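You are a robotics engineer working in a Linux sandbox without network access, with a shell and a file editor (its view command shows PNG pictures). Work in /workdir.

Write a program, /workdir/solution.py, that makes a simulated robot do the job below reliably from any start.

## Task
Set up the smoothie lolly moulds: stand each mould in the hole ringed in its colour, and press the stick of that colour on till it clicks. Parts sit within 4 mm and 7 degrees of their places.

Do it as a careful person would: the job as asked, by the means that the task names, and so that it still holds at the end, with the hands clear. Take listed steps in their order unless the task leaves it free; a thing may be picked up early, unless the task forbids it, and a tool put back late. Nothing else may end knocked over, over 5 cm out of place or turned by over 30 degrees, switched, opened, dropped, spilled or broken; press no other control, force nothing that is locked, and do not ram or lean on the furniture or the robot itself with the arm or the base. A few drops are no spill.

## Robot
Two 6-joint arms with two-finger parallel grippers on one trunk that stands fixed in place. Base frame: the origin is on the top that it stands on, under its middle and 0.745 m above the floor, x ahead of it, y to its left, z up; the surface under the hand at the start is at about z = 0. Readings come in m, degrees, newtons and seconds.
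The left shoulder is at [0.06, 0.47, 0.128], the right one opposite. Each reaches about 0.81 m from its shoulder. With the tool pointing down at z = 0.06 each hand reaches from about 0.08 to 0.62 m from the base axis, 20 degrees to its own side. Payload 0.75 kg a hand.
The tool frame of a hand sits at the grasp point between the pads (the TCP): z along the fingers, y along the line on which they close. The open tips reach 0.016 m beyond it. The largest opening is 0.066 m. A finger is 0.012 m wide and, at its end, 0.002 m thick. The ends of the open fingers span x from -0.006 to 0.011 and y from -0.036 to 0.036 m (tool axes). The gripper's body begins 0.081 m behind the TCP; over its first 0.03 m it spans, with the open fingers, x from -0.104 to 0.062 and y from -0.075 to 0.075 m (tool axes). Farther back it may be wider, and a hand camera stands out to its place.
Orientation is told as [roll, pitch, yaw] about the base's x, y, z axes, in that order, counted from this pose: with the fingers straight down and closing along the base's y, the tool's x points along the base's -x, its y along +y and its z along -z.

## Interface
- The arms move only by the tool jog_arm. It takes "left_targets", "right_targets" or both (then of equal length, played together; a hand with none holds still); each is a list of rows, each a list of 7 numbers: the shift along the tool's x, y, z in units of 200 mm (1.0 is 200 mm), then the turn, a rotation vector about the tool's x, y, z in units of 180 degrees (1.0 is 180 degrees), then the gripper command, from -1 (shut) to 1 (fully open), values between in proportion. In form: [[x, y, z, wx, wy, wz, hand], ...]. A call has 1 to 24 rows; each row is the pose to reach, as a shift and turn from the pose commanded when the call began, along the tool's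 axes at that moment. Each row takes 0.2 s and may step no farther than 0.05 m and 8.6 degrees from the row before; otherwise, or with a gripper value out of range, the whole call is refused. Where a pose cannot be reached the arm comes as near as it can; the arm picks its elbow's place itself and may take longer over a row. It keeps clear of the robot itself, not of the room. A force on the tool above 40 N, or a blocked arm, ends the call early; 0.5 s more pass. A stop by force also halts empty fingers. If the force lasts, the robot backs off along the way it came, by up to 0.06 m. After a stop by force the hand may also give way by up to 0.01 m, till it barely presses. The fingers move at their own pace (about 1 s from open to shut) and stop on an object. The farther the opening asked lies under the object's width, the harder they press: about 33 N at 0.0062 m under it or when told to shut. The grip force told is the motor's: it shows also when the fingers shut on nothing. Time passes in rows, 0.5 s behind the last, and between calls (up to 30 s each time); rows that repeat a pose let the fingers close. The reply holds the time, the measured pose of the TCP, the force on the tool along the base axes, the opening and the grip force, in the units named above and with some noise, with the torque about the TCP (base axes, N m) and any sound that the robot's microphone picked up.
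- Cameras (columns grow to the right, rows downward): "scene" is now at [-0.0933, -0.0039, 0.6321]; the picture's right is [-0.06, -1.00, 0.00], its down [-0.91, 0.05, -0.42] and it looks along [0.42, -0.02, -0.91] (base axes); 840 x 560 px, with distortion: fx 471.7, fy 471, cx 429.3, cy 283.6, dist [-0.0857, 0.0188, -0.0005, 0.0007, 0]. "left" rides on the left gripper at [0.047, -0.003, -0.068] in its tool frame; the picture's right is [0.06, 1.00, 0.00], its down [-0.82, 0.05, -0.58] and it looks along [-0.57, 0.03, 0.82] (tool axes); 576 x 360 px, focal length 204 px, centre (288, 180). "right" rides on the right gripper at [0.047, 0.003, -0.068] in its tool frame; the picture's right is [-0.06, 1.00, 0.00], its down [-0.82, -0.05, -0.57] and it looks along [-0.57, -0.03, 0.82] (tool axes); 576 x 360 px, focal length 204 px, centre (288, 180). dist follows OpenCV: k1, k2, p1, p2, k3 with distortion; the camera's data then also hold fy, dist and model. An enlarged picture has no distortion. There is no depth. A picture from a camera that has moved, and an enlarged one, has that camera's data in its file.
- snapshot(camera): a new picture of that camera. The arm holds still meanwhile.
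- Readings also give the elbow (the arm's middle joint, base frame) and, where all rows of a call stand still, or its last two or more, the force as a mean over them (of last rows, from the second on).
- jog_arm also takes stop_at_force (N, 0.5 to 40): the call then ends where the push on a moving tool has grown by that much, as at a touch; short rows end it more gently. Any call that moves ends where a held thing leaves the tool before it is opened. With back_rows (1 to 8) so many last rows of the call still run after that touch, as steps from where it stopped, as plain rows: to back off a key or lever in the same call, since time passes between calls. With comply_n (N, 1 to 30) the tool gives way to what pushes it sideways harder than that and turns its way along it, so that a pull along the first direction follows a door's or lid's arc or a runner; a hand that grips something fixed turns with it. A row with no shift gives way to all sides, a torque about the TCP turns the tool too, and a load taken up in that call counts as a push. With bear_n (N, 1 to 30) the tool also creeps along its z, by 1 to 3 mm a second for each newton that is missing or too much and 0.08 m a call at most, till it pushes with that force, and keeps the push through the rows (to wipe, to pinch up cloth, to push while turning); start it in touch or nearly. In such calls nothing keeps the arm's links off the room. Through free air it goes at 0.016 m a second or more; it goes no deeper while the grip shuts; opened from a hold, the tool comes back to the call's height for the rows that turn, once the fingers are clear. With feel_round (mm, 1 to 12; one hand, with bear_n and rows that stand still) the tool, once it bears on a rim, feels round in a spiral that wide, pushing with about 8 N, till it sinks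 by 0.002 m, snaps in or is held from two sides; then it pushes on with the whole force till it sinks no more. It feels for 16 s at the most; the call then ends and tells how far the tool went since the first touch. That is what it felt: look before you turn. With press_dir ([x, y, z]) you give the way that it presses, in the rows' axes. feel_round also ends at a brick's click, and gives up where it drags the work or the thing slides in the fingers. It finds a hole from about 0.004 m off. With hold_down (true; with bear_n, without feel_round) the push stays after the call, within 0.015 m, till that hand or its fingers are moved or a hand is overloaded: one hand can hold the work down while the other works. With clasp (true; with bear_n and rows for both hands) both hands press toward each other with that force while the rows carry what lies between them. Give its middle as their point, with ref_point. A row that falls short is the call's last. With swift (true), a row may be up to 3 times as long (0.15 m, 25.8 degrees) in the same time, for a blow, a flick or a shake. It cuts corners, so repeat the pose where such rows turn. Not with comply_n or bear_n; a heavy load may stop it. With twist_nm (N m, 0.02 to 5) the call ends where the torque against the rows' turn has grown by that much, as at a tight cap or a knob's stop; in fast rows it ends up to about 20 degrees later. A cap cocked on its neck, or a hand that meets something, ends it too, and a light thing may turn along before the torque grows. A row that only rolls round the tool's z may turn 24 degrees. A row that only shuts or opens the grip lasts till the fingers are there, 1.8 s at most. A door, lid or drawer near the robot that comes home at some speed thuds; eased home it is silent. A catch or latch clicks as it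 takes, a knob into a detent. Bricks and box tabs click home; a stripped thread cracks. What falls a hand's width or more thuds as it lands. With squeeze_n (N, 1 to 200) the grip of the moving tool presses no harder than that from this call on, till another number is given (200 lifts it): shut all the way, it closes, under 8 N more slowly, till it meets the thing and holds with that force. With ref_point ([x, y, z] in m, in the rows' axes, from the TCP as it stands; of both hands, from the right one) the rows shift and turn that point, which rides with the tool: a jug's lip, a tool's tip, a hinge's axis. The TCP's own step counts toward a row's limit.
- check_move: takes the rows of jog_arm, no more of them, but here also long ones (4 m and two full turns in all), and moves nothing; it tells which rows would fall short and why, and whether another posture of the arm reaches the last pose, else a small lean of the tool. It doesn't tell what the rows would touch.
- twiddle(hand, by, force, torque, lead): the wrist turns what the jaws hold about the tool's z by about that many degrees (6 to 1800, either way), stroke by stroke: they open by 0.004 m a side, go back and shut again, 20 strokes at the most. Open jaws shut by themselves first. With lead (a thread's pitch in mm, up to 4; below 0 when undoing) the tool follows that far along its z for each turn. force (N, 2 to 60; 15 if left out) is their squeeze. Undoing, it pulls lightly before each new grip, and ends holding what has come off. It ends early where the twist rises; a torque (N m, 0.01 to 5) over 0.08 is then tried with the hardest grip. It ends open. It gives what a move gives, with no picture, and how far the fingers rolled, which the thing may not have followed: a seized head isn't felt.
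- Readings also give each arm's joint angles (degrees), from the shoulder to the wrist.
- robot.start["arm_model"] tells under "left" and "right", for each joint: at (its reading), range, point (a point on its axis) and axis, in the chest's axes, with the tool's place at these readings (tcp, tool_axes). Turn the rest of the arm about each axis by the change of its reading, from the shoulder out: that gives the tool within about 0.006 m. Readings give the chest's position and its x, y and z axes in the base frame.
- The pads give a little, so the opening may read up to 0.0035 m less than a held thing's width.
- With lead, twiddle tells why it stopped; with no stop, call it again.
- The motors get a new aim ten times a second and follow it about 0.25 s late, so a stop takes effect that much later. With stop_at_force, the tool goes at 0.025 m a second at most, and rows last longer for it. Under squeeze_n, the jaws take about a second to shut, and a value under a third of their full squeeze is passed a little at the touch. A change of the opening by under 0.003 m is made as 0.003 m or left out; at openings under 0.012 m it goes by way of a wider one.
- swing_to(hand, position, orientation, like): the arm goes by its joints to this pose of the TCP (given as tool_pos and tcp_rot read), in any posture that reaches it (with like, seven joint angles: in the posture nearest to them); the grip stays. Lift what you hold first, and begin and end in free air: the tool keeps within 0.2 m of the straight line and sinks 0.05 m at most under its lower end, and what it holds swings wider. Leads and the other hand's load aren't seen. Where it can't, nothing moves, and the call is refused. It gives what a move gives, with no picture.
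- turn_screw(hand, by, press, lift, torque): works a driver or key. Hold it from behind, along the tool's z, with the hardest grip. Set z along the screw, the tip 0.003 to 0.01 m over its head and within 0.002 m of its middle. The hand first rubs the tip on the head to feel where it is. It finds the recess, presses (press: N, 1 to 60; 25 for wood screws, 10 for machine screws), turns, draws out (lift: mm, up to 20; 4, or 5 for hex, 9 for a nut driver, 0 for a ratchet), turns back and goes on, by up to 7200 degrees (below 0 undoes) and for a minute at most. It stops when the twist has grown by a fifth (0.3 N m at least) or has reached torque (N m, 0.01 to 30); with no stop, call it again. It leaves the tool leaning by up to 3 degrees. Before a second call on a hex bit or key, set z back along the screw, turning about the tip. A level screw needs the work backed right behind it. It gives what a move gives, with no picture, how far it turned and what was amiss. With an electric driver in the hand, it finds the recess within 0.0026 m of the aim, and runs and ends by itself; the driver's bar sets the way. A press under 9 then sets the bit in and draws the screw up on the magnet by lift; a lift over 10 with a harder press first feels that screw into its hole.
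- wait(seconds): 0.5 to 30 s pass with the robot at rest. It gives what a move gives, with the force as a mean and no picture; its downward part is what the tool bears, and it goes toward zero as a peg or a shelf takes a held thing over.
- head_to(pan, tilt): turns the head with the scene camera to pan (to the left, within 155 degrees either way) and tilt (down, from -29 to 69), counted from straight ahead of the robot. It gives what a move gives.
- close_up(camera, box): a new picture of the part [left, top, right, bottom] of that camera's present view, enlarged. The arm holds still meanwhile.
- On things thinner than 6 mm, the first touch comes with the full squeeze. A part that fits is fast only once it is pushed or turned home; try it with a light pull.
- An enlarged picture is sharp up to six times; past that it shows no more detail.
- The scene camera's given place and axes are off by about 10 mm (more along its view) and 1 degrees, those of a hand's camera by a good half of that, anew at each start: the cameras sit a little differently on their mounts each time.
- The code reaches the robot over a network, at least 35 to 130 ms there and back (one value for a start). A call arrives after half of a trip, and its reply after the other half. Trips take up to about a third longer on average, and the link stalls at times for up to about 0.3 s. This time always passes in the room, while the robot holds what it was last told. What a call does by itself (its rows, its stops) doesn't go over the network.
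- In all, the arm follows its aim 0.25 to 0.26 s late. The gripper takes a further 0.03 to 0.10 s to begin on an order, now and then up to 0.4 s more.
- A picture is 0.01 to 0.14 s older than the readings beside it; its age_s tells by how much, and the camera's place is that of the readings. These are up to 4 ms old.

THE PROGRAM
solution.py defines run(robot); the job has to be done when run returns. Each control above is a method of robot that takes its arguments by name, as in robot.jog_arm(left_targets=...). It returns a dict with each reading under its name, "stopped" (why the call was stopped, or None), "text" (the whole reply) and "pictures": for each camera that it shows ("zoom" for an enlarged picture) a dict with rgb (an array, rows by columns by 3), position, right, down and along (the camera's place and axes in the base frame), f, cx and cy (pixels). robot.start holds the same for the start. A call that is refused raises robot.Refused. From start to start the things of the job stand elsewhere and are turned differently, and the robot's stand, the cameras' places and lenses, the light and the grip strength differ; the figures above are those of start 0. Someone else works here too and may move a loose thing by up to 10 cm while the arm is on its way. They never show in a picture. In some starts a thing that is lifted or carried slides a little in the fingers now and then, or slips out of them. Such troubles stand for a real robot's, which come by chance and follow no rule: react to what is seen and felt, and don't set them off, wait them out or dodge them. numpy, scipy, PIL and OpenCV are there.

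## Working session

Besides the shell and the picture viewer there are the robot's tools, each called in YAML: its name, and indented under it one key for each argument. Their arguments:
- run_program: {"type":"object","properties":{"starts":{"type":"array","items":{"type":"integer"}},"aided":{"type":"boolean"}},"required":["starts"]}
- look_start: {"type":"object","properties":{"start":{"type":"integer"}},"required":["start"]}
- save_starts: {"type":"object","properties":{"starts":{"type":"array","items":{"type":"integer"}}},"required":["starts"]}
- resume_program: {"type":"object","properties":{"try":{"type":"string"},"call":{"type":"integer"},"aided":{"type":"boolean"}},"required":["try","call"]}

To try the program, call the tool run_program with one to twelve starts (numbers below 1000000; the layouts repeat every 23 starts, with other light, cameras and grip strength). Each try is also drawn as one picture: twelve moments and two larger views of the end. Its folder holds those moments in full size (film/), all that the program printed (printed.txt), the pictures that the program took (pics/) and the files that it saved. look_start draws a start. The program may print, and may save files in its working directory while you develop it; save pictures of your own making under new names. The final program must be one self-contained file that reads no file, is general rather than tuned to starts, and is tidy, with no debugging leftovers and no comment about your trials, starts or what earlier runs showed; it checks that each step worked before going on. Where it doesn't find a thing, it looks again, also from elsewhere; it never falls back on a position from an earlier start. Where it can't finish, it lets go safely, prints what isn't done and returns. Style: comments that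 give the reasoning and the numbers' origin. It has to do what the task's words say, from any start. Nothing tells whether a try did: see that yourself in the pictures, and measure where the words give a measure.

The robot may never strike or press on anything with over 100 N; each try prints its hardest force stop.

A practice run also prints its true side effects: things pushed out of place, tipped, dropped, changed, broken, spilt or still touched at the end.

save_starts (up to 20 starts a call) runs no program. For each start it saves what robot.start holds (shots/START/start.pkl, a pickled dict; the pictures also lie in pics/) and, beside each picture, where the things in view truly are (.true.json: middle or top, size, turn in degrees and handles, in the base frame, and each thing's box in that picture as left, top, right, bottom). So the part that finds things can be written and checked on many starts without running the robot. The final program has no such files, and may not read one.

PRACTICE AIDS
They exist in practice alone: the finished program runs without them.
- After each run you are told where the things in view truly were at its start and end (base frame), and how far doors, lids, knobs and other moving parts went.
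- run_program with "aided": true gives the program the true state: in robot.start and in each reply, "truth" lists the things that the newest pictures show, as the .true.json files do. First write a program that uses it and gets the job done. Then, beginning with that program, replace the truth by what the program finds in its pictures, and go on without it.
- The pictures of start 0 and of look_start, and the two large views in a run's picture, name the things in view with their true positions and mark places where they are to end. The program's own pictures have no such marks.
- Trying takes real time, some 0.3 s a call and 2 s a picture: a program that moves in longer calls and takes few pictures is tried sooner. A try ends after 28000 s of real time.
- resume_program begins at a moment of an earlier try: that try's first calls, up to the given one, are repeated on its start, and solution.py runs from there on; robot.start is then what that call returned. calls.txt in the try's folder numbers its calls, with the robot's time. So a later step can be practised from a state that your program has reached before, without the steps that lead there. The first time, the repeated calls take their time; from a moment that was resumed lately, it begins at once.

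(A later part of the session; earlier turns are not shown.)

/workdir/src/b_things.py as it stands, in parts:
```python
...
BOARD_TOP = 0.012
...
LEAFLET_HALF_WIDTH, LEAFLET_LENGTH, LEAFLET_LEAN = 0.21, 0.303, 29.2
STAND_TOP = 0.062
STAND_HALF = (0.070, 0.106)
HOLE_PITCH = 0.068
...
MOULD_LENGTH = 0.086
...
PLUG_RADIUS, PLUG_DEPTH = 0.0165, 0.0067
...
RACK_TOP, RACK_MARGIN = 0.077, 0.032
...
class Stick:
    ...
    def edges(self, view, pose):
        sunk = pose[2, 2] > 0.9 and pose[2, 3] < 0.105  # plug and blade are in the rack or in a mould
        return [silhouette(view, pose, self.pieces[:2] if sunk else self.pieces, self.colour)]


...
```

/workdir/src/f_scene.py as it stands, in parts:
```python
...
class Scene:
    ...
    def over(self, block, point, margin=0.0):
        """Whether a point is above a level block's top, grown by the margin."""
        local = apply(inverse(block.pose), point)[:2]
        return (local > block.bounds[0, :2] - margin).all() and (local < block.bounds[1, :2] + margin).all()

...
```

```bash
cd /workdir && cat src/f_scene.py src/g_plan.py
```

```text
# --------------------------------------------------------------------------
# Where everything is, from the camera on the head.
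# --------------------------------------------------------------------------

def heading_of(pose, axis=0):
    return math.degrees(math.atan2(pose[1, axis], pose[0, axis]))


def tilt_of(pose):
    return angle_between(pose[:3, 2], UP)


def find_stand(view):
    """The stand's rough pose and each colour's hole: six rings on a 2 x 3 grid, seen from above."""
    cell = 0.003
    xs, ys = np.arange(0.0, 0.6, cell), np.arange(-0.45, 0.45, cell)
    plane = np.stack(np.meshgrid(xs, ys, [STAND_TOP], indexing="ij"), -1)[:, :, 0]
    pixels = view.project(plane)
    radius = np.hypot(*np.mgrid[-11:12, -11:12]) * cell
    band, outside = (radius > 0.019) & (radius < 0.0245), (radius > 0.028) & (radius < 0.033)
    inside = radius < 0.014
    kernel = band / band.sum() - outside / outside.sum() - 0.3 * inside / inside.sum()
    rings = np.array([cv2.filter2D(view.sample(colour, pixels) * view.shows(pixels), -1, kernel) for colour in COLOURS])
    rings = np.array([cv2.dilate(ring, np.ones((3, 3))) for ring in rings])
    grid = np.array([(i / 2, j, 0) for i in (-1, 1) for j in (-1, 0, 1)]) * HOLE_PITCH
    strongest, best = rings.max(axis=0), (-1.0, 0, (0, 0))
    for yaw in range(-90, 90, 3):
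        steps = np.rint(grid @ yawed(yaw).T / cell).astype(int)
        total = sum(np.roll(strongest, -step[:2], (0, 1)) for step in steps)
        best = max(best, (total.max(), yaw, np.unravel_index(total.argmax(), total.shape)))
    _, yaw, (row, column) = best
    steps = np.rint(grid @ yawed(yaw).T / cell).astype(int) + [row, column, 0]
    votes = rings[:, steps[:, 0] % len(xs), steps[:, 1] % len(ys)]
    colours, holes = linear_sum_assignment(-votes)
    if votes[colours, holes].min() < 0.02:
        return None
    return Stand(frame(yawed(yaw), plane[row, column]), {COLOURS[c]: grid[h] for c, h in zip(colours, holes)})


def patches_of(view, colour, count=14):
    """The middles of the part-sized patches that have more of a colour than their surroundings."""
    strength = view.map(colour)
    blobs = cv2.GaussianBlur(strength, (0, 0), 8) - cv2.GaussianBlur(strength, (0, 0), 20)
    rows, columns = np.nonzero((blobs >= cv2.dilate(blobs, np.ones((21, 21)))) & (blobs > 0.03))
    return np.c_[columns, rows][np.argsort(-blobs[rows, columns])[:count]]


def levelling(stand_pose, camera):
    """The least move of the camera that makes the stand level at its true height."""
    tip = frame(None, camera) @ frame(swing(stand_pose[:3, 2], UP)) @ frame(None, -camera)
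    ray = (tip @ stand_pose)[:3, 3] - camera
    return frame(None, ray * (STAND_TOP - (tip @ stand_pose)[2, 3]) / ray[2]) @ tip


class Scene:
    """The things' poses, in a base frame that is levelled on the stand."""

    def __init__(self, link, arms):
        self.link = link
        self.correction = np.eye(4)  # from the scene camera's told pose to its true one
        self.stand = self.board = self.leaflet = self.rack = None
        self.moulds = {colour: Mould(colour) for colour in COLOURS}
        self.sticks = {colour: Stick(colour) for colour in COLOURS}
        # The head's mast leans back from its foot at the origin; each arm stands on a plate and a turret.
        self.robot_parts = [Post(frame(turn([0, -0.15, 0])), 0.04, 0.7), Post(np.eye(4), 0.06, 0.07)]
        for arm in arms:
            foot = frame(None, arm.shoulder * [1, 1, 0])
            self.robot_parts += [Post(foot, 0.115, 0.025), Post(foot, 0.075, 0.16)]

    def parts(self):
        return [part for part in [*self.moulds.values(), *self.sticks.values()] if part.pose is not None]

    def solids(self, but=()):
        things = [self.stand, self.board, self.leaflet, self.rack] + self.parts()
        return [thing for thing in things if thing is not None and thing not in but]

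    def screens(self, thing):
        """What can hide a thing. The board never does, and the leaflet's face is flat."""
        return self.solids((thing, self.board))

    def picture(self, around=None, radius=0.09):
        """A picture from the head, enlarged round a point if one is given."""
        box = None
        if around is not None:
            middle = self.whole.project(np.asarray(around))
            half = radius * self.whole.focal[0] / np.linalg.norm(around - self.whole.pose[:3, 3]) * np.array([1.5, 1.0])
            size = np.array([self.whole.width, self.whole.height])
            half = np.minimum(half, size / 2 - 1)
            middle = np.clip(middle, half + 1, size - half - 1)
            box = np.r_[middle - half, middle + half]
        view = self.link.picture("scene", box)
        view.pose = view.told @ self.correction
        if box is None:
            self.whole = view
        return view

    def level_on_stand(self, stand):
        """The rings give the camera's true tilt and height, which its mount leaves in doubt."""
        view = self.picture(stand.pose[:3, 3], 0.10)
        start = slide_onto(view, stand, stand.pose, (), 0.012)[0]
        found = fit([view], stand, stand.pose, (3, 5, 0.02, 0.03), start=start, reach=0.008)
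        if not found.good(0.5, 200):
            return False
        move = levelling(found.pose, view.pose[:3, 3])
        self.correction = inverse(view.told) @ move @ view.pose
        self.whole.pose = self.whole.told @ self.correction
        stand.pose = move @ found.pose
        self.stand = stand
        return True

    def find_sheets(self, view):
        """The board that the stand is on, and the leaflet that leans back behind it."""
        under = frame(self.stand.pose[:3, :3], self.stand.pose[:3, 3] * [1, 1, 0])
        lean = turn([0, math.radians(LEAFLET_LEAN), 0])
        searches = (("board", board_at, [frame(None, (x, y, 0)) for x in (-0.03, 0.03) for y in (-0.12, -0.06, 0, 0.06, 0.12)]),
                    ("leaflet", leaflet_at, [frame(lean, (x, y, 0)) for x in (0.18, 0.22) for y in np.arange(-0.2, 0.21, 0.04)]))
        for name, make, offsets in searches:
            sheet, hiding = make(None), self.solids((self.board, self.leaflet))
            slid = sorted((slide_onto(view, sheet, under @ offset, hiding, 0.028) for offset in offsets), key=lambda s: -s[1])
            fits = [fit([view], sheet, self.dropped_to(view, pose, 0.0), (0.2, 4, 0.02, 0.0005), hiding, reach=0.02)
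                    for pose, _ in slid[:3]]
            best = max(fits, key=lambda found: found.count)
            if best.good(0.3, 40):
                setattr(self, name, make(best.pose))
            elif getattr(self, name) is None:
                # Unseen, it is taken to fill all the room that was searched for it.
                sheet = make(under @ offsets[0] @ frame(None, (0, -offsets[0][1, 3], 0)))
                sheet.bounds[:, 1] += offsets[0][1, 3], offsets[-1][1, 3]
                setattr(self, name, sheet)

    @staticmethod
    def dropped_to(view, pose, height):
        """The pose moved along its line of sight to that height."""
        camera = view.pose[:3, 3]
        return frame(pose[:3, :3], camera + (pose[:3, 3] - camera) * (height - camera[2]) / (pose[2, 3] - camera[2]))

    def over(self, block, point, margin=0.0):
        """Whether a point is above a level block's top, grown by the margin."""
        local = apply(inverse(block.pose), point)[:2]
        return (local > block.bounds[0, :2] - margin).all() and (local < block.bounds[1, :2] + margin).all()

    def can_rest(self, part, pose, ground, doubt=0.0):
        """Whether there is something at that height to bear the part, if its place is known to the doubt."""
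        point = apply(pose, part.middle)
        upright = tilt_of(pose) < 30
        if upright and part.kind == "stick":
            if ground == RACK_TOP:
                return self.over(self.board, point, doubt) and not self.over(self.stand, point, 0.01 - doubt)
            return ground > RACK_TOP and self.over(self.stand, point, doubt)
        if ground == 0.0:
            return not self.over(self.board, point, -doubt) and room(point[None], [self.leaflet])[0] > 0.005 - doubt
        if ground == BOARD_TOP:
            blocks = [block for block in (self.rack, None if upright else self.stand) if block is not None]
            return self.over(self.board, point, doubt) and not any(self.over(b, point, -doubt) for b in blocks)
        block = {STAND_TOP: self.stand, RACK_TOP: self.rack}.get(ground)
        return block is not None and self.over(block, point, doubt)

    def explain(self, view, part, pixel):
        """Fits of a part, in each way that it can rest, to the patch of its colour at that pixel; best first."""
        grounds = (0.0, BOARD_TOP, STAND_TOP, RACK_TOP, BOARD_TOP + MOULD_LENGTH - PLUG_DEPTH / 2)
        screens, fits = self.screens(part), []
        for (tilt, height), ground in itertools.product(part.rests, grounds):
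            guesses = []
            for heading in range(0, 360, 30) if tilt else (heading_of(self.stand.pose),):
                rot = yawed(heading) @ turn([0, math.radians(tilt), 0])
                anchor = rot @ part.middle * (0.8 if tilt else 0.3)
                pose = frame(rot, view.point_at(pixel, ground + height + anchor[2]) - anchor)
                if not self.can_rest(part, pose, ground, 0.02):
                    break
                slid, contrast = slide_onto(view, part, pose, screens, 0.025)
                guesses.append((contrast, self.dropped_to(view, slid, pose[2, 3])))
            for contrast, pose in sorted(guesses, key=lambda guess: -guess[0])[:2]:
                if contrast > 0.05:
                    found = fit([view], part, pose, (1.0, 20.0, 0.008, 0.001), screens, reach=0.008)
                    if found.good(0.35, 14) and self.can_rest(part, found.pose, ground, 0.001):
                        fits.append((self.merit(view, part, found), found))
        return sorted(fits, key=lambda entry: -entry[0])

    def merit(self, view, part, found):
        """Outline that fits counts for a pose, outline that does not and a wrong colour within against it."""
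        edges = visible_edges(view, part, found.pose, self.screens(part))
        pixels = np.vstack([view.project(edge.points) for edge in edges] or [np.zeros((1, 2))])
        inward = np.vstack([pixels + (pixels.mean(axis=0) - pixels) * share for share in (0.25, 0.5, 0.75)])
        return found.count / view.scale(found.pose) * found.quality ** 2 * view.sample(part.colour, inward).mean()

    def locate(self, part):
        """Finds a part anew: the whole picture suggests places, and enlarged pictures decide."""
        whole, part.pose = self.whole, None
        taken = [other for other in self.parts() if other.colour == part.colour]
        places = []
        for pixel in patches_of(whole, part.colour):
            if not any(np.linalg.norm(whole.project(other.pose[:3, 3]) - pixel) < 10 for other in taken):
                places += self.explain(whole, part, pixel)[:1]
        best = (0.0, None)
        for _, rough in sorted(places, key=lambda entry: -entry[0])[:3]:
            middle = apply(rough.pose, part.middle * 0.5)
            view = self.picture(middle)
            best = max([best] + self.explain(view, part, view.project(middle))[:1], key=lambda entry: entry[0])
            if best[1] and best[1].good(0.75, 60):
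                break
        if best[1] and best[1].good(0.5, 40):
            part.pose = best[1].pose
        return part.pose is not None

    def find_rack(self):
        """The rack reaches a little beyond the sticks that hang in it."""
        points = [stick.pose[:3, 3] for stick in self.sticks.values()
                  if stick.pose is not None and tilt_of(stick.pose) < 20 and not self.over(self.stand, stick.pose[:3, 3])]
        if self.rack is None and len(points) >= 4:
            local = apply(inverse(self.board.pose), np.array(points))
            self.rack = Block(self.board.pose, np.r_[local.min(axis=0)[:2] - RACK_MARGIN, 0],
                              np.r_[local.max(axis=0)[:2] + RACK_MARGIN, RACK_TOP])

    def survey(self):
        """With the hands out of the way: finds what is not known yet or no longer where it was."""
        view = self.picture()
        if self.stand is None:
            stand = find_stand(view)
            if stand is None or not self.level_on_stand(stand):
                raise Setback("the stand was not found")
            self.find_sheets(view)
        for parts in (self.sticks, self.moulds):
            doubtful = [part for part in parts.values() if not self.confirm(part)]
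            # A second pass helps parts that are half hidden by one that was found after them.
            for _ in range(2):
                doubtful = [part for part in doubtful if not self.locate(part)]
            self.find_rack()

    def confirm(self, part):
        """Whether a part is still where it was last seen; if not, its pose is forgotten."""
        if part.pose is not None:
            view, screens = self.picture(part.pose[:3, 3]), self.screens(part)
            found = fit([view], part, part.pose, (2.0, 5.0, 0.003, 0.001), screens, reach=0.004)
            dbg("confirm", part, found)
            part.pose = found.pose if found.good(0.55, 30) else None
        return part.pose is not None


# --------------------------------------------------------------------------
# Choosing grasps and routes that reach, and that touch nothing.
# --------------------------------------------------------------------------

PAD = np.array([0.0026, 0.0, 0.0])  # the middle of the pads lies beside the TCP
TAKING_GAP, LEAVING_GAP = 0.018, 0.010  # how much wider than a part the fingers open
PICK_RISE = 0.07  # high enough for a look at the part, and to draw a stick's blade from its socket


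def raised(pose, height):
    return shifted(pose, UP * height)


def hand_spheres(opening):
    """The hand as spheres (x, y, z, radius) in the tool's frame, from the robot's description.

    The radii are the room that is asked for: little at the fingers, more at the body.
    """
    spheres = []
    for back in np.linspace(0, 0.096, 17):
        xs = max(-0.004 - 0.36 * back, -0.03), 0.009 + 0.2 * back
        ys = opening / 2, opening / 2 + 0.002 + 0.42 * back
        spheres += [(x, side * y, 0.0163 - back, 0.002) for x in (xs[0], sum(xs) / 2, xs[1]) for y in ys for side in (-1, 1)]
    boxes = (((-0.038, -0.078, -0.115), (0.038, 0.078, -0.081), 0.007),  # the fingers' rail
             ((-0.108, -0.035, -0.160), (-0.040, 0.035, -0.085), 0.007),  # the bracket on its back
             ((0.038, -0.014, -0.105), (0.062, 0.014, -0.059), 0.005))  # the camera
    for low, high, radius in boxes:
        axes = [np.linspace(a, b, int((b - a) / 0.019) + 2) for a, b in zip(low, high)]
        spheres += [point + (radius,) for point in itertools.product(*axes) if np.isin(point, low + high).any()]
    return np.array(spheres + [(0, 0, z, 0.045) for z in (-0.14, -0.17, -0.2)])


class Planner:
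    """Plans for one arm among the things of the scene."""

    def __init__(self, arm, scene):
        self.arm, self.scene = arm, scene
        self.hands = {}

    def clearance(self, joints, opening, but=(), load=None):
        """The least room round the hand, the forearm and a load (its points in the tool's frame), up to 0.03."""
        opening = round(opening, 3)
        if opening not in self.hands:
            self.hands[opening] = hand_spheres(opening)
        hand = self.hands[opening] if load is None else np.vstack([self.hands[opening], np.c_[load, np.zeros(len(load))]])
        pose, points, _ = self.arm.chain.forward(joints + self.arm.zeros)
        forearm = apply(self.arm.foot, np.linspace(points[4], points[2], 8))
        centres = np.vstack([apply(self.arm.foot @ pose @ self.arm.tip, hand[:, :3]), forearm])
        radii = np.r_[hand[:, 3], [0.045] * len(forearm)]
        distance = room(centres, self.scene.solids(but) + self.scene.robot_parts, 0.03 + radii)
        return min((np.minimum(distance, centres[:, 2]) - radii).min(), 0.03)

    def strain(self, joints):
        """What a posture costs: a stretched elbow or wrist aims poorly, and a joint near its end has no reserve."""
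        reserve = np.minimum(joints - self.arm.limits[:, 0], self.arm.limits[:, 1] - joints)
        return (np.maximum(1 - reserve / [5, 15, 30, 15, 25, 20], 0) ** 2).sum() * 2.5

    def near_foot(self, joints):
        """Here the robot keeps more room to itself than its shape suggests, so it has to be asked."""
        points = apply(self.arm.chain.pose(joints), [[0, 0, 0], [0, 0, -0.1]]) - self.arm.shoulder
        return points[0, 2] < 0.1 and np.hypot(points[:, 0], points[:, 1]).min() < 0.225

    def column(self, pose, rise, opening, but):
        """The cost of going straight down to a pose from that far above it; infinite if it cannot be done."""
        postures = [self.arm.solve(raised(pose, height)) for height in np.linspace(rise, 0, 4)]
        if any(joints is None for joints in postures) or np.abs(np.diff(postures, axis=0)).max() > 25:
            return math.inf
        least = 0.03
        for joints in postures[::-1]:
            least = min(least, self.clearance(joints, opening, but))
            if least < 0:
                return math.inf
        if self.near_foot(postures[-1]):
            nearer = self.arm.solve(shifted(pose, 0.006 * unit(self.arm.shoulder * [1, 1, 0] - pose[:3, 3]) - 0.003 * UP))
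            if nearer is None or not self.arm.permits([*np.linspace(self.arm.joints, postures[0], 19)[1:], *postures, nearer]):
                return math.inf
        return max(map(self.strain, postures)) + 3 * (max(0.008 - least, 0) / 0.008) ** 2

    def route(self, goal):
        """Joint postures from here to the goal that keep 15 mm from everything, by way of higher poses if need be."""
        arm, start = self.arm, self.arm.joints
        load = None if arm.held is None else apply(arm.hold, np.vstack(arm.held.pieces)[::4])

        def room_at(joints):
            return self.clearance(joints, max(arm.opening, arm.aim_opening), (arm.held,), load)

        def detours(joints):
            pose = arm.pose_at(joints)
            inward = unit((arm.shoulder - pose[:3, 3]) * [1, 1, 0])
            options = [arm.solve(shifted(pose, UP * rise + inward * pull))
                       for rise in (0, 0.03, 0.06, 0.1, 0.15) for pull in (0, 0.06, 0.14) if rise or pull]
            return [joints] + [option for option in options if option is not None and abs(option[5] - joints[5]) < 90]

        def leg(a, b):
            far = np.linalg.norm(arm.pose_at(a)[:3, 3] - arm.pose_at(b)[:3, 3])
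            count = int(max(far / 0.022, np.abs(b - a).max() / 4, np.abs(b - a)[[0, 3, 5]].sum() / 7)) + 1
            return [] if a is b else list(np.linspace(a, b, count + 1)[1:])

        def free(a, b):
            if (id(a), id(b)) not in checked:
                checked[id(a), id(b)] = all(room_at(joints) >= wanted(joints) for joints in leg(a, b)[::-1])
            return checked[id(a), id(b)]

        def wanted(joints):
            """Near its two ends the route may be as tight as they are."""
            place = arm.pose_at(joints)[:3, 3]
            return min([0.015] + [tight - 0.002 + 0.1 * np.linalg.norm(place - end) for end, tight in ends])

        ends, checked = [(arm.pose_at(joints)[:3, 3], room_at(joints)) for joints in (start, goal)], {}
        pairs = itertools.product(detours(start), detours(goal))
        for a, b in sorted(pairs, key=lambda p: sum(np.linalg.norm(d) for d in (p[0] - start, p[1] - p[0], goal - p[1]))):
            if free(start, a) and free(b, goal) and free(a, b):
                path = leg(start, a) + leg(a, b) + leg(b, goal)
                if not any(map(self.near_foot, path)) or arm.permits(path):
                    return path
        raise Setback(f"the {arm.side} arm finds no free route")

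    def travel(self, pose):
        goal = self.arm.solve(pose)
        if goal is None:
            raise Setback(f"the {self.arm.side} arm cannot reach that far")
        self.arm.follow(self.route(goal))

    def best_pose(self, poses, rise, opening, but):
        """Of (extra cost, pose) pairs, the cheapest to go down to, with its whole cost."""
        best = (math.inf, None)
        for extra, pose in sorted(poses, key=lambda entry: entry[0]):
            if extra >= best[0]:
                break
            best = min(best, (extra + self.column(pose, rise, opening, but), pose), key=lambda entry: entry[0])
        return best

    def twist(self, pose):
        """A small cost for a hand that is turned far from the line of its arm."""
        joints = self.arm.solve(pose)
        return math.inf if joints is None else (joints[5] / 120) ** 2 + (joints[3] / 60) ** 2 + self.strain(joints) / 2

    def view_poses(self, count):
        """Poses, as different as can be, from which the hand's camera sees all the rings."""
        arm, stand = self.arm, self.scene.stand
        holes = apply(stand.pose, np.array(list(stand.holes.values())))
        steps = np.linspace(-0.18, 0.18, 7)
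        options = []
        for heading, lean, x, y, z in itertools.product(range(0, 360, 40), (0, 25), steps, steps, (0.2, 0.26)):
            pose = frame(aimed(heading, lean), stand.pose[:3, 3] * [1, 1, 0] + [x, y, z])
            arm.lens.pose = pose @ arm.mount
            spots = arm.lens.project(holes) / [arm.lens.width, arm.lens.height]
            # The fingers cover the picture's lower part; from over 0.3 m the rings are too thin.
            if (spots > 0.15).all() and (spots < (0.85, 0.62)).all() and np.linalg.norm(arm.lens.pose[:3, 3] - stand.pose[:3, 3]) < 0.31:
                joints = arm.solve(pose)
                if joints is not None and self.strain(joints) < 1 and abs(joints[5]) < 130:
                    options.append(joints)
        chosen, weights = [], np.array([2, 1.5, 1.5, 1.5, 1.5, 0.5])
        while options and len(chosen) < count:
            gaps = [min(np.linalg.norm((joints - other) * weights) for other in chosen) if chosen
                    else -np.linalg.norm(joints[3:] - arm.joints[3:]) for joints in options]
            joints = options.pop(int(np.argmax(gaps)))
            if self.clearance(joints, FULL_OPENING) > 0.028:
                chosen.append(joints)
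        return chosen[:1] + sorted(chosen[1:], key=lambda joints: joints[5])


class Grasp:
    """A planner's arm at a pose on a part, the part's width there, and the cost."""

    def __init__(self, cost, planner, pose, width):
        self.cost, self.planner, self.pose, self.width = cost, planner, pose, width


def grasp_families(part):
    """Ways to take a part: its width there, and (cost, tool pose) pairs that hold it alike but for its spin."""

    def pose(along, heading, lean, back=0.0):
        rot = aimed(heading, lean)
        return frame(rot, apply(part.pose, [0, 0, along]) - rot @ (PAD + [0, 0, back]))

    best, width = part.grips[0]
    if tilt_of(part.pose) > 45:
        # Leaning towards the part's lower end shares the quarter turn between taking and
        # setting down. The part is taken with the very tips, to spare the table.
        towards = heading_of(part.pose, 2) + 180
        return [(width, [(float(along != best), pose(along, towards + flip, lean * sign, 0.005 + (along < -0.02) * 0.004))])
                for along, width in part.grips for lean in (35, 45, 25, 55, 12, 0, -15, -30)
                for flip, sign in ((0, 1), (180, -1))]
    leans = (0, 12, 24, 36)
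    if part.kind == "mould":
        return [(width, [((lean / 25) ** 2, pose(best, heading, lean)) for heading in range(0, 360, 15)]) for lean in leans]
    broad = heading_of(part.pose) + 90
    return [(2 * half, [((lean / 25) ** 2 + narrow, pose(best, broad + spin + flip, lean)) for flip in (0, 180)])
            for narrow, spin, half in zip((0, 3), (0, 90), HANDLE_HALF) for lean in leans]


def grasps(planners, part):
    """The best grasp of each family that an arm can carry out, cheapest first."""
    found = []
    for (width, family), planner in itertools.product(grasp_families(part), planners):
        options = [(extra + planner.twist(pose), pose) for extra, pose in family]
        cost, pose = planner.best_pose(options, PICK_RISE, width + TAKING_GAP, (part,))
        if pose is not None:
            found.append(Grasp(cost, planner, pose, width))
    return sorted(found, key=lambda grasp: grasp.cost)


class Goal:
    """A place for a part: its pose there, how far above that it is free, and what it goes into."""

    def __init__(self, part, pose, rise, into=None):
        self.part, self.pose, self.rise, self.into = part, pose, rise, into

    def release(self, grasp, hold):
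        """The cost and the tool's pose for the best of the spins that leave the part looking the same."""
        spins = range(0, 360, 360 if tilt_of(self.pose) > 45 else 15 if self.part.kind == "mould" else 180)
        poses = [self.pose @ frame(yawed(spin)) @ inverse(hold) for spin in spins]
        return grasp.planner.best_pose([(grasp.planner.twist(pose), pose) for pose in poses], self.rise,
                                       grasp.width + LEAVING_GAP, (self.part,))

    def best_carry(self, options):
        """The cost of the cheapest carry to this place, and its grasp."""
        best = (math.inf, None)
        for grasp in options:
            if grasp.cost < best[0]:
                cost = grasp.cost + self.release(grasp, inverse(grasp.pose) @ self.part.pose)[0]
                best = min(best, (cost, grasp), key=lambda entry: entry[0])
        return best
```

```bash
cd /workdir && cat src/h_job.py dev/hooks.py dev/build.py dev/load.py dev/t_plan.py dev/all_plan.sh
```

```text
# --------------------------------------------------------------------------
# The job.
# --------------------------------------------------------------------------

class Job:
    def __init__(self, robot):
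        self.link = Link(robot)
        self.arms = [Arm(self.link, side) for side in ("left", "right")]
        self.scene = Scene(self.link, self.arms)
        self.planners = [Planner(arm, self.scene) for arm in self.arms]
        self.clicked = set()

    # ---- what is to be done ----

    def seat(self, part, stand_pose=None):
        """Where a part belongs."""
        stand = self.scene.stand
        hole = (stand.pose if stand_pose is None else stand_pose) @ frame(None, stand.holes[part.colour])
        mouth = raised(hole, BOARD_TOP + MOULD_LENGTH - STAND_TOP)
        if part.kind == "mould":
            return Goal(part, mouth, STAND_TOP - BOARD_TOP + 0.012, stand)
        return Goal(part, mouth, BLADE_DEPTH + 0.012, self.scene.moulds[part.colour])

    def in_place(self, part):
        """Within the task's 4 mm and 7 degrees; a stick must have clicked, too."""
        if part.pose is None or part.kind == "stick" and part.colour not in self.clicked:
            return False
        miss = apply(part.pose, part.middle) - apply(self.seat(part).pose, part.middle)
        return np.linalg.norm(miss) < 0.004 and tilt_of(part.pose) < 7

    def to_do(self):
        """Moulds before sticks and the back row first, as on the leaflet; in a row, the far end first.

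        So a hand that has to lean never reaches over what it has already set down.
        """
        scene = self.scene
        for parts in (scene.moulds, scene.sticks):
            todo = [part for part in parts.values() if not self.in_place(part)]
            places = [part.pose[:3, 3] for part in parts.values() if part.pose is not None]
            side = np.sign(np.mean(places, axis=0)[1] - scene.stand.pose[1, 3]) if places else 1
            holes = {part: self.seat(part).pose[:3, 3] for part in todo}
            for part in sorted(todo, key=lambda part: (COLOURS.index(part.colour) // 3, side * holes[part][1])):
                if part.pose is not None and (part.kind == "mould" or self.in_place(scene.moulds[part.colour])):
                    yield part

    def free_spots(self, part):
        """Places on the board or the table where a mould can stand for a moment, then ones where it can lie."""
        scene, spots = self.scene, ([], [])
        others = scene.solids((part, scene.board)) + scene.robot_parts
        lying = tilt_of(part.pose) > 45
        for x, y in itertools.product(np.arange(-0.15, 0.151, 0.03), np.arange(-0.12, 0.561, 0.04)):
            point = apply(scene.stand.pose, [x, y, -0.03])
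            gap = room(point[None], others, 0.1)[0]
            for spot, (_, height), size in zip(spots, part.rests, (0.02, 0.05) if lying else (0.02,)):
                on_board = scene.over(scene.board, point, -size)
                if gap > size + 0.025 and (on_board or not scene.over(scene.board, point, size)):
                    for rot in [np.eye(3)] if height > 0.05 else [yawed(h) @ part.pose[:3, :3] for h in range(0, 360, 45)]:
                        origin = np.r_[(point - rot @ part.middle)[:2], on_board * BOARD_TOP + height]
                        spot.append(Goal(part, frame(rot, origin), 0.03))
        return spots

    def plan(self, part):
        """The grasp and the goal: the part's seat, or else a spot from which that is easier with a new grasp."""
        seat, now, options = self.seat(part), part.pose, grasps(self.planners, part)
        direct, grasp = seat.best_carry(options)
        # A second carry has its own risks, counted as 3; a total of 8 is good enough to stop searching.
        best = (direct, grasp, seat)
        if options and part.kind == "mould":
            between = (now[:3, 3] + seat.pose[:3, 3]) / 2
            for spots in self.free_spots(part):
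                for spot in sorted(spots, key=lambda spot: np.linalg.norm(spot.pose[:3, 3] - between))[:200]:
                    if best[0] < max(8, options[0].cost + 6):
                        break
                    first, grasp = spot.best_carry(options[:6])
                    if first + 3 < best[0]:
                        part.pose = spot.pose
                        second = seat.best_carry(grasps(self.planners, part))[0]
                        part.pose = now
                        best = min(best, (first + 3 + second, grasp, spot), key=lambda entry: entry[0])
        return best[1:]

    # ---- getting ready ----

    def park(self, planner):
        """Out of the head's view of the work, and out of the other arm's way."""
        arm = planner.arm
        pose = frame(aimed(0), (0.30, math.copysign(0.50, arm.shoulder[1]), 0.27))
        if np.linalg.norm(arm.pose[:3, 3] - pose[:3, 3]) > 0.03:
            if self.scene.stand is None:
                arm.glide(pose, 0.025)
            else:
                planner.travel(pose)

    def calibrate(self, planner):
        """Looks at the rings from several postures, to learn how far the arm's readings are off."""
        arm, stand = planner.arm, self.scene.stand
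        arm.aim_opening = FULL_OPENING
        views, sightings = [], []
        for joints in planner.view_poses(7):
            arm.follow(planner.route(joints))
            views.append(arm.look())
            if len(views) == 1:
                arm.find_mount(views)
            view, screens = arm.seen_from(views[-1], arm.pose), self.scene.screens(stand)
            start = slide_onto(view, stand, stand.pose, (), 0.05)[0]
            rough = fit([view], stand, stand.pose, (6, 6, 0.03, 0.03), start=start, reach=0.016)
            view.pose = stand.pose @ inverse(rough.pose) @ view.pose
            found = fit([view], stand, stand.pose, (6, 6, 0.03, 0.03), screens, reach=0.004)
            dbg("sight", arm.side, rough, found)
            if found.good(0.6, 80):
                # The joints' play adds about 0.1 degrees and 0.4 mm to what the picture leaves open.
                doubt = np.linalg.inv(found.information) + np.diag([math.radians(0.1) ** 2] * 3 + [0.0004 ** 2] * 3)
                camera = stand.pose @ inverse(found.pose) @ view.pose
                sightings.append((arm.joints, camera, np.linalg.inv(np.linalg.cholesky(doubt)), stand.pose[:3, 3]))
                arm.calibrate(sightings)
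        if not arm.find_mount(views) or len(sightings) < 4:
            raise Setback(f"the {arm.side} hand's camera did not see enough")
        misses = arm.calibrate(sightings)
        dbg("calibrated", arm.side, misses, arm.errors, (arm.mount - arm.told_mount)[:3, 3] * 1000)
        arm.calibrated = True

    # ---- handling a part ----

    def spot(self, view, part):
        """Finds a resting part in a picture from the hand, near where it is expected."""
        screens = self.scene.screens(part)
        start = slide_onto(view, part, part.pose, screens, 0.012)[0]
        found = fit([view], part, part.pose, (1.5, 12, 0.008, 0.003), screens, start=start)
        dbg("spot", part, found)
        if not found.good(0.5, 30):
            raise Setback(f"the {part.colour} {part.kind} is not where it was")
        part.pose = found.pose

    def check_hold(self, arm, view):
        """Measures how the part sits in the fingers. They leave it free to slide and to swing between the pads."""
        part, tool = arm.held, arm.pose
        if arm.opening < arm.held_width - 0.007:
            raise Setback(f"the {part.colour} {part.kind} slipped out of the fingers")
        screens, best = self.scene.screens(part), None
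        for degrees in (0, 10, -10, 22, -22):
            guess = tool @ frame(None, PAD) @ frame(turn([0, math.radians(degrees), 0])) @ frame(None, -PAD) @ arm.hold
            found = fit([view], part, guess, (4, 4, 0.004, 0.004), screens, reach=0.005)
            best = found if best is None or found.quality > best.quality else best
            if best.good(0.7):
                break
        dbg("hold", part, best, inverse(tool) @ best.pose)
        if not best.good(0.4):
            raise Setback(f"the {part.colour} {part.kind} does not sit right in the fingers")
        arm.hold, part.pose = inverse(tool) @ best.pose, best.pose

    def take(self, part, grasp):
        planner, arm = grasp.planner, grasp.planner.arm
        hold = inverse(grasp.pose) @ part.pose
        arm.aim_opening = grasp.width + TAKING_GAP
        planner.travel(raised(grasp.pose, PICK_RISE))
        for rise in (0.035, 0.0):
            self.spot(arm.look(), part)
            pose = part.pose @ inverse(hold)
            if rise == 0:
                arm.settle(raised(pose, 0.035), level=0.0012, height=0.01)
            arm.glide(raised(pose, rise), 0.01)
        miss = arm.settle(pose, level=0.0012, height=0.0012)
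        dbg("at grasp", miss * 1000)
        arm.grip(SHUT, squeeze_n=part.squeeze)
        dbg("gripped", arm.opening, self.link.reading[arm.side + "_finger_force"])
        if abs(arm.opening + 0.001 - grasp.width) > 0.006:
            arm.grip(grasp.width + TAKING_GAP)
            raise Setback(f"the fingers missed the {part.colour} {part.kind}")
        arm.held, arm.held_width, arm.hold = part, grasp.width, inverse(arm.pose) @ part.pose
        arm.glide(raised(arm.pose, PICK_RISE), 0.01)
        self.check_hold(arm, arm.look())

    def sight_goal(self, view, goal):
        """The goal's pose as the same picture shows it that shows the held part, so that their errors cancel."""
        scene, target = self.scene, goal.into
        if target is None:
            return goal.pose
        screens = scene.screens(target)
        spread = (0.5, 0.5, 0.003, 0.002) if target is scene.stand else (0.7, 0.5, 0.003, 0.002)
        found = fit([view], target, target.pose, spread, screens, reach=0.005)
        dbg("goal", target, found)
        if not found.good(0.45, 20):
            raise Setback(f"the place for the {goal.part.colour} {goal.part.kind} is not as expected")
        if target is scene.stand:
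            return frame(goal.pose[:3, :3], apply(found.pose @ inverse(target.pose), goal.pose[:3, 3]))
        return frame(goal.pose[:3, :3], found.pose[:3, 3])

    def aim(self, arm, goal, planned):
        """Looks at the held part and its goal; gives the tool's pose that puts it there, near the planned one."""
        view = arm.look()
        self.check_hold(arm, view)
        target, would_be = self.sight_goal(view, goal), planned @ arm.hold
        rot = swing(would_be[:3, 2], target[:3, 2]) @ would_be[:3, :3]
        return frame(rot, target[:3, 3]) @ inverse(arm.hold)

    def put(self, goal, grasp):
        planner, arm, part = grasp.planner, grasp.planner.arm, goal.part
        pose = goal.release(grasp, arm.hold)[1]
        if pose is None:
            raise Setback(f"the {part.colour} {part.kind} cannot be set down as it sits in the fingers")
        planner.travel(raised(pose, goal.rise))
        end = apply(arm.hold, [0, 0, part.bounds[0, 2]])
        pose = self.aim(arm, goal, pose)
        miss = arm.settle(raised(pose, goal.rise - 0.004), end, 0.001, 0.003)
        dbg("over goal", miss * 1000)
        if part.kind == "mould":
            arm.glide(raised(pose, 0.02), 0.008)
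            pose = self.aim(arm, goal, pose)
            miss = arm.settle(raised(pose, 0.02), apply(arm.hold, [0, 0, -0.06]), 0.0007, 0.003)
            arm.glide(raised(pose, 0.002), 0.005)
            miss = arm.settle(raised(pose, 0.001), apply(arm.hold, part.middle), 0.001, 0.001, 3)
            dbg("set down", miss * 1000)
        else:
            self.press(arm, goal, pose)
        part.pose = arm.pose @ arm.hold
        arm.held = None
        arm.grip(grasp.width + LEAVING_GAP)
        arm.glide(raised(arm.pose, 0.045), 0.01)
        self.spot(arm.look(), part)

    def press(self, arm, goal, pose):
        arm.glide(raised(pose, 0.03), 0.008)
        pose = self.aim(arm, goal, pose)
        miss = arm.settle(raised(pose, PLUG_DEPTH + 0.004), arm.hold[:3, 3], 0.0005, 0.0015)
        dbg("over mouth", miss * 1000)
        pose = self.aim(arm, goal, pose)
        arm.glide(raised(pose, 0.002), 0.002)
        dbg("entered", (arm.pose - pose)[:3, 3] * 1000, self.link.reading["text"])
        down = (arm.pose[:3, :3].T @ -UP).tolist()
        for force in (10, 20, 30):
            reply = arm.jog([np.eye(4)] * 8, np.eye(4), bear_n=force, press_dir=down)
            dbg("pressed", force, (arm.pose - pose)[:3, 3] * 1000, reply["text"])
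            if "click" in reply["text"]:
                self.clicked.add(goal.part.colour)
                break
        arm.lag = np.zeros(6)

    # ---- the whole job ----

    def work(self):
        for planner in self.planners:
            self.park(planner)
        self.scene.survey()
        for _ in range(30):
            for part in self.to_do():
                grasp, goal = self.plan(part)
                if grasp:
                    break
            else:
                break
            for planner in self.planners:
                if planner is not grasp.planner:
                    self.park(planner)
            if not grasp.planner.arm.calibrated:
                self.calibrate(grasp.planner)
                continue
            dbg("carry", part, grasp.planner.arm.side, grasp.cost, grasp.pose)
            self.take(part, grasp)
            self.put(goal, grasp)
        for planner in self.planners:
            self.park(planner)


def run(robot):
    Job(robot).work()


# ======================= development hooks =======================
import pickle, traceback, time, os
_LOG = []; STATE = dict(n=0, truth={}, job=None, pic=0, quiet=False)
np.set_printoptions(suppress=True, linewidth=200, precision=1)
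def desc4(p):
    lean = angle_between(p[:3, 2], -UP) * (1 if p[2, 0] <= 0 else -1)
    return f"{np.round(p[:3,3]*1000,1)} h{heading_of(p,1)-90:.0f}/l{lean:.1f}"
def _fmt(a, prev):
    if isinstance(a, Fit):
        s = f"q{a.quality:.2f} n{a.count}"
        if getattr(prev, "pose", None) is not None: s += f" d{np.round((a.pose-prev.pose)[:3,3]*1000,1)} tilt{tilt_of(a.pose):.1f}"
        if hasattr(prev, "kind"):
            t = STATE["truth"].get(f"{prev.colour} lolly {prev.kind}"); j = STATE["job"]; st = STATE["truth"].get("lolly stand")
            if t and st:
                c = apply(a.pose, [0, 0, -.043 if prev.kind == "mould" else -.008]); sp = j.scene.stand.pose
                c = yawed(-heading_of(sp)) @ (c - sp[:3, 3]) + np.r_[st["centre"][:2], .062]
                s += f" TRUE-err{np.round((c-t['centre'])*1000,1)} t{t['tilt']}"
        return s
    if hasattr(a, "kind"): return f"{a.colour}-{a.kind}"
    if isinstance(a, Stand): return "stand"
    if isinstance(a, np.ndarray) and a.shape == (4, 4): return desc4(a)
    if isinstance(a, str) and "clock" in a:
        return " | ".join(l for l in a.split("\n") if not any(k in l for k in ("_tool_pos", "_tcp_rot", "joint", "elbow", "chest", "head pan", "_torque", "truth", "_width", "finger_force")))
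    if isinstance(a, float): return f"{a:.4g}"
    return str(a)
def dbg(*args):
    line = f"[{STATE['n']} p{STATE['pic']}] " + " ".join(_fmt(a, args[i - 1] if i else None) for i, a in enumerate(args))
    if STATE.get("out"): STATE["out"].write(line + "\n"); STATE["out"].flush()
    elif not STATE["quiet"]: print(line)
class _Spy:
    def __init__(s, robot):
        s.robot, s.start, s.Refused = robot, robot.start, robot.Refused; s.note("start", None, robot.start)
    def note(s, name, k, r):
        for t in r.get("truth") or []:
            if isinstance(t, dict): STATE["truth"][t["name"]] = t
        if STATE.get("out"):
            c = dict(r); c["pictures"] = {n: dict(p, rgb=cv2.imencode(".png", p["rgb"], [cv2.IMWRITE_PNG_COMPRESSION, 1])[1]) for n, p in r.get("pictures", {}).items()}
            with open("log.pkl", "ab") as f: pickle.dump((name, k, c), f)
    def __getattr__(s, name):
        def call(**k):
            STATE["n"] += 1
            try: r = getattr(s.robot, name)(**k)
            except s.Refused as e:
                s.note(name, k, dict(refused=str(e))); raise
            STATE["pic"] += bool(r.get("pictures")); s.note(name, k, r)
            if r.get("stopped") or any(w in r["text"] for w in ("sound", "thud", "hear")): dbg("EVENT", name, r["text"])
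            return r
        return call
_init = Job.__init__
def _new_init(self, robot): STATE["job"] = self; _init(self, robot)
Job.__init__ = _new_init
_run = run
def run(robot):
    STATE["out"] = open("dbg.txt", "w"); t = time.process_time()
    try: _run(_Spy(robot))
    except Exception: dbg(traceback.format_exc()); print(traceback.format_exc()[-400:])
    dbg("END cpu", time.process_time() - t, "clock", STATE["job"].link.reading["clock"])
import glob,sys,re
s=''.join(open(f).read() for f in sorted(glob.glob('/workdir/src/*.py')))
if 'final' in sys.argv: s=re.sub(r'(?m)^ *dbg\(.*\n','',s)
else: s+=open('/workdir/dev/hooks.py').read()+''.join(open(f).read() for f in sys.argv[1:])
compile(s,'solution.py','exec'); open('/workdir/solution.py','w').write(s); print(len(s.split('\n')),'lines')
import glob,pickle,json,sys,time
def _load(g,upto='z'):
    for f in sorted(glob.glob('/workdir/src/*.py')):
        if f.split('/')[-1][0]<=upto: exec(compile(open(f).read(),f,'exec'),g)
_load(globals())
np.set_printoptions(suppress=True,linewidth=170,precision=2)
def rpose(r,h): return frame(Rotation.from_euler('xyz',r[h+'_tcp_rot'],degrees=True).as_matrix()@np.diag([-1.,1,-1]),r[h+'_tool_pos'])
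def draw(view,items,scale=1,others=()):
    im=cv2.resize(np.clip(view.rgb,0,255).astype(np.uint8)[:,:,::-1],None,fx=scale,fy=scale,interpolation=cv2.INTER_CUBIC).copy()
    for thing,pose in items:
        for e in visible_edges(view,thing,pose,[o for o in others if o is not thing]):
            px=view.project(e.points); off,w=find_edge(view,e,px,2)
            for p,o,ww in zip(px,off,w):
                c=(255,255,255) if ww>0.2 and abs(o)<1.2 else (0,0,0) if e.tint!='dark' else (0,0,255)
                cv2.circle(im,tuple(np.rint(((p+.5)*scale-.5)*8).astype(int).tolist()),6,c,-1,cv2.LINE_AA,3)
    for b in view.blinds: cv2.polylines(im,[np.clip((b+.5)*scale,-1e5,1e5).astype(np.int32)],True,(255,255,0),1)
    return im
exec(compile(open('/workdir/dev/hooks.py').read(),'hooks','exec'),globals())
def read_log(run):
    f=open(glob.glob(f'/workdir/runs/{int(run):03d}_*')[0]+'/log.pkl','rb'); L=[]
    while True:
        try: L.append(pickle.load(f))
        except EOFError: return L
def unpack(r):
    r=dict(r); r['pictures']={n:dict(p,rgb=cv2.imdecode(p['rgb'],1)) for n,p in r.get('pictures',{}).items()}; return r
class Done(BaseException): pass
class Replay:
    class Refused(Exception): pass
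    def __init__(s,run,upto=1e9): s.L=read_log(run); s.i=0; s.start=unpack(s.L[0][2]); s.upto=upto
    def __getattr__(s,name):
        def call(**k):
            s.i+=1
            if s.i>=len(s.L) or s.i>s.upto: raise Done()
            n,kk,r=s.L[s.i]
            if n!=name: print('DIVERGED',s.i,n,name); raise Done()
            if 'refused' in r: raise s.Refused(r['refused'])
            return unpack(r)
        return call
def replay(run,upto=1e9,quiet=True):
    STATE.update(n=0,pic=0,quiet=quiet)
    try: _run(_Spy(Replay(run,upto)))
    except Done: pass
    return STATE['job']
from load import *
HO={'green':(.034,.068),'blue':(.034,0),'purple':(.034,-.068),'red':(-.034,.068),'orange':(-.034,0),'yellow':(-.034,-.068)}
HEAD={2:83,4:90,7:90,8:96,10:178,12:81,13:101,15:90,16:{'green':182,'orange':88},18:{'purple':-8,'orange':91},22:{'green':92,'blue':186}}
class R:
    class Refused(Exception): pass
    n=0
    def check_move(s,**k): R.n+=1; return dict(text='ok')
def setup(s):
    r=R(); r.start=pickle.load(open(f'shots/{s}/start.pkl','rb')); T={t['name']:t for t in json.load(open(f'shots/{s}/pics/000_scene.true.json'))['things']}
    j=Job(r); sc=j.scene; c=T['lolly stand']['centre']
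    sc.stand=Stand(frame(None,c[:2]+[.062]),{k:np.r_[h,0] for k,h in HO.items()}); sc.board=board_at(frame(None,T['grey drying board']['centre'][:2]+[0]))
    L=T.get('lolly leaflet',dict(centre=[c[0]+.28,c[1],0],yaw=-90)); Y=yawed(L['yaw']+90)
    sc.leaflet=leaflet_at(frame(Y@turn([0,np.radians(29.2),0]),np.r_[L['centre'][:2],0]-Y[:,0]*.095))
    for k in COLOURS:
        t=T[f'{k} lolly stick']; sc.sticks[k].pose=frame(yawed((t['yaw']+45)%90-45),np.array(t['centre'])+[0,0,.008])
        t=T[f'{k} lolly mould']; Rr=np.eye(3)
        if t['tilt']>10:
            b=np.array(t['centre'])-sc.board.pose[:3,3]; h=t['yaw']+90
            out=np.array([0,1,0]) if abs(b[1])>.31 else np.array([np.sign(b[0]),0,0])
            if yawed(h)[:,0]@out<0: h+=180
            if s==18 and k=="purple": h=-26
            Rr=yawed(h)@turn([0,np.radians(84.5),0])
        sc.moulds[k].pose=frame(Rr,np.array(t['centre'])+Rr[:,2]*.043)
    sc.find_rack(); return j
def desc(p):
    z=p[:3,2]; x=p[:3,0]; lean=angle_between(z,-UP)*(1 if x[2]<=0 else -1); return f'h{heading_of(p,1)-90:.0f}/l{lean:.0f}'
if __name__=='__main__':
  for s in map(int,sys.argv[1:]):
    j=setup(s); t0=time.time(); msg=f'{s} st{j.scene.stand.pose[:2,3]} views {[len(p.view_poses(7)) for p in j.planners]}:'
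    for it in range(20):
        todo=list(j.to_do())
        if not todo: break
        for p in todo:
            g,goal=j.plan(p)
            if g: break
            msg+=f' NO-{p.colour}-{p.kind}'
        else: break
        hold=inverse(g.pose)@p.pose; c,pl=goal.release(g,hold)
        if g.cost+c>4 or goal.into is None or tilt_of(p.pose)>40: msg+=f' {p.colour[0]}{p.kind[0]}:{g.planner.arm.side[0]} {g.cost:.1f}+{c:.1f} w{g.width*1000:.0f} {desc(g.pose)}>{desc(pl)}'+(f' RELAY{goal.pose[:3,3]}' if goal.into is None else '')+';'
        p.pose=pl@hold
        if p.kind=='stick': j.clicked.add(p.colour)
    print(msg,'LEFT' if list(j.to_do()) else 'ok',f'{time.time()-t0:.0f}s',R.n); R.n=0
cd /workdir; python3 dev/t_plan.py $(seq 0 2 22) > /tmp/a.txt 2>&1 & python3 dev/t_plan.py $(seq 1 2 22) > /tmp/b.txt 2>&1; wait; sort -n /tmp/a.txt /tmp/b.txt | sed 's/views \[7, 7\]//'
```

View /workdir/start0/pics/000_scene.png

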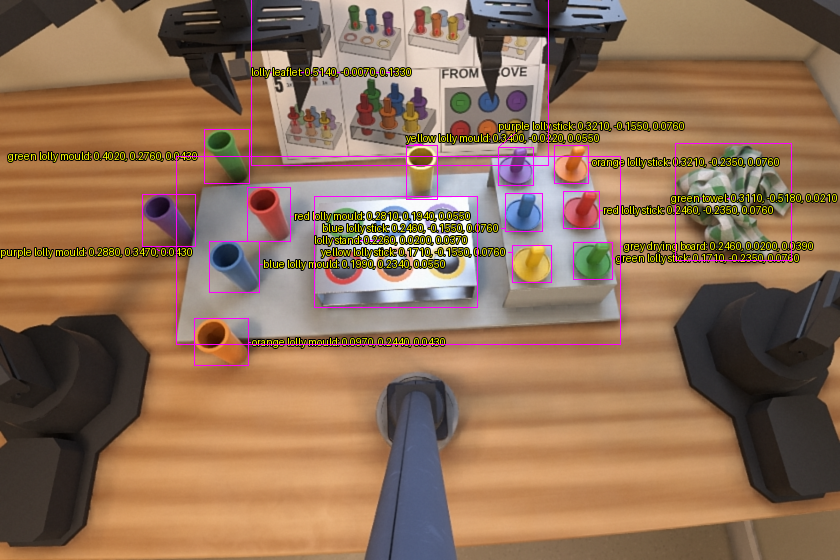

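```bash
cd /workdir && python3 - <<'E'
import re
def sub(f,a,b,n=1):
    s=open(f).read(); assert s.count(a)>=1,(f,a); open(f,'w').write(s.replace(a,b))
sub('src/b_things.py','STAND_TOP = 0.062\n','STAND_TOP, STAND_FLOOR = 0.062, 0.018\n')
sub('src/b_things.py','pose[2, 3] < 0.105','pose[2, 3] < 0.115')
sub('src/h_job.py','BOARD_TOP + MOULD_LENGTH - STAND_TOP','STAND_FLOOR + MOULD_LENGTH - STAND_TOP')
sub('src/h_job.py','STAND_TOP - BOARD_TOP + 0.012','STAND_TOP - STAND_FLOOR + 0.012')
sub('src/f_scene.py','grounds = (0.0, BOARD_TOP, STAND_TOP, RACK_TOP, BOARD_TOP + MOULD_LENGTH - PLUG_DEPTH / 2)','grounds = (0.0, BOARD_TOP, STAND_FLOOR, STAND_TOP, RACK_TOP, STAND_FLOOR + MOULD_LENGTH - PLUG_DEPTH / 2)')
sub('src/f_scene.py','''            blocks = [block for block in (self.rack, None if upright else self.stand) if block is not None]
            return self.over(self.board, point, doubt) and not any(self.over(b, point, -doubt) for b in blocks)
''','''            blocks = [block for block in (self.rack, self.stand) if block is not None]
            return self.over(self.board, point, doubt) and not any(self.over(b, point, -doubt) for b in blocks)
        if ground == STAND_FLOOR:
            return upright and self.over(self.stand, point, doubt)
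''')
sub('src/h_job.py','for _ in range(30):','for _ in range(11):')
E
python3 dev/build.py
```

```text
1631 lines
```

run_program:
  starts: [0]
  aided: true

```text
start 0: the program ran to its end; ended at 226 s after 164 calls; force stops 0; side effects: none; picture: runs/010_start0/film.png
truly, at the start (base frame, m): red lolly mould middle [0.281, 0.194, 0.055], turned 122.0 degrees; orange lolly mould middle [0.097, 0.244, 0.043], turned -5.0 degrees; yellow lolly mould middle [0.34, -0.022, 0.055], turned -28.0 degrees; green lolly mould middle [0.402, 0.276, 0.043], turned 2.0 degrees; blue lolly mould middle [0.199, 0.234, 0.055], turned 123.0 degrees; purple lolly mould middle [0.288, 0.347, 0.043], turned -69.0 degrees; red lolly stick middle [0.246, -0.235, 0.076], turned -102.0 degrees; orange lolly stick middle [0.321, -0.235, 0.076], turned -79.0 degrees; yellow lolly stick middle [0.171, -0.155, 0.076], turned -86.0 degrees; green lolly stick middle [0.171, -0.235, 0.076], turned -93.0 degrees; blue lolly stick middle [0.246, -0.155, 0.076], turned -100.0 degrees; purple lolly stick middle [0.321, -0.155, 0.076], turned -77.0 degrees; lolly stand middle [0.226, 0.02, 0.037], turned -90.0 degrees; grey drying board middle [0.246, 0.02, 0.039], turned -90.0 degrees; lolly leaflet middle [0.514, -0.007, 0.133], turned -90.0 degrees; green towel middle [0.311, -0.518, 0.021], its own corners [[0.351, -0.607, 0.001], [0.276, -0.605, 0.004], [0.221, -0.576, 0.003], [0.349, -0.442, 0.002]], 21% lying open
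truly, at the end (base frame, m): red lolly mould middle [0.281, 0.194, 0.055], turned 123.0 degrees; orange lolly mould middle [0.097, 0.244, 0.043], turned -5.0 degrees; yellow lolly mould middle [0.193, -0.049, 0.061], turned 50.0 degrees; green lolly mould middle [0.26, 0.088, 0.061], turned -28.0 degrees; blue lolly mould middle [0.259, 0.021, 0.061], turned 124.0 degrees; purple lolly mould middle [0.26, -0.049, 0.061], turned -115.0 degrees; red lolly stick middle [0.246, -0.235, 0.076], turned -102.0 degrees; orange lolly stick middle [0.321, -0.235, 0.076], turned -79.0 degrees; yellow lolly stick middle [0.171, -0.155, 0.076], turned -86.0 degrees; green lolly stick middle [0.171, -0.235, 0.076], turned -93.0 degrees; blue lolly stick middle [0.246, -0.155, 0.076], turned -100.0 degrees; purple lolly stick middle [0.321, -0.155, 0.076], turned -77.0 degrees; lolly stand middle [0.226, 0.02, 0.037], turned -90.0 degrees; grey drying board middle [0.246, 0.02, 0.039], turned -90.0 degrees; lolly leaflet middle [0.514, -0.007, 0.133], turned -90.0 degrees
ot).work()
    ~~~~~~~~~~~~~~~^^
  File "solution.py", line 1565, in work
    self.put(goal, grasp)
    ~~~~~~~~^^^^^^^^^^^^^
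  File "solution.py", line 1525, in put
    self.spot(arm.look(), part)
    ~~~~~~~~~^^^^^^^^^^^^^^^^^^
  File "solution.py", line 1437, in spot
    raise Setback(f"the {part.colour} {part.kind} is not where it was")
<run_path>.Setback: the yellow mould is not where it was
```

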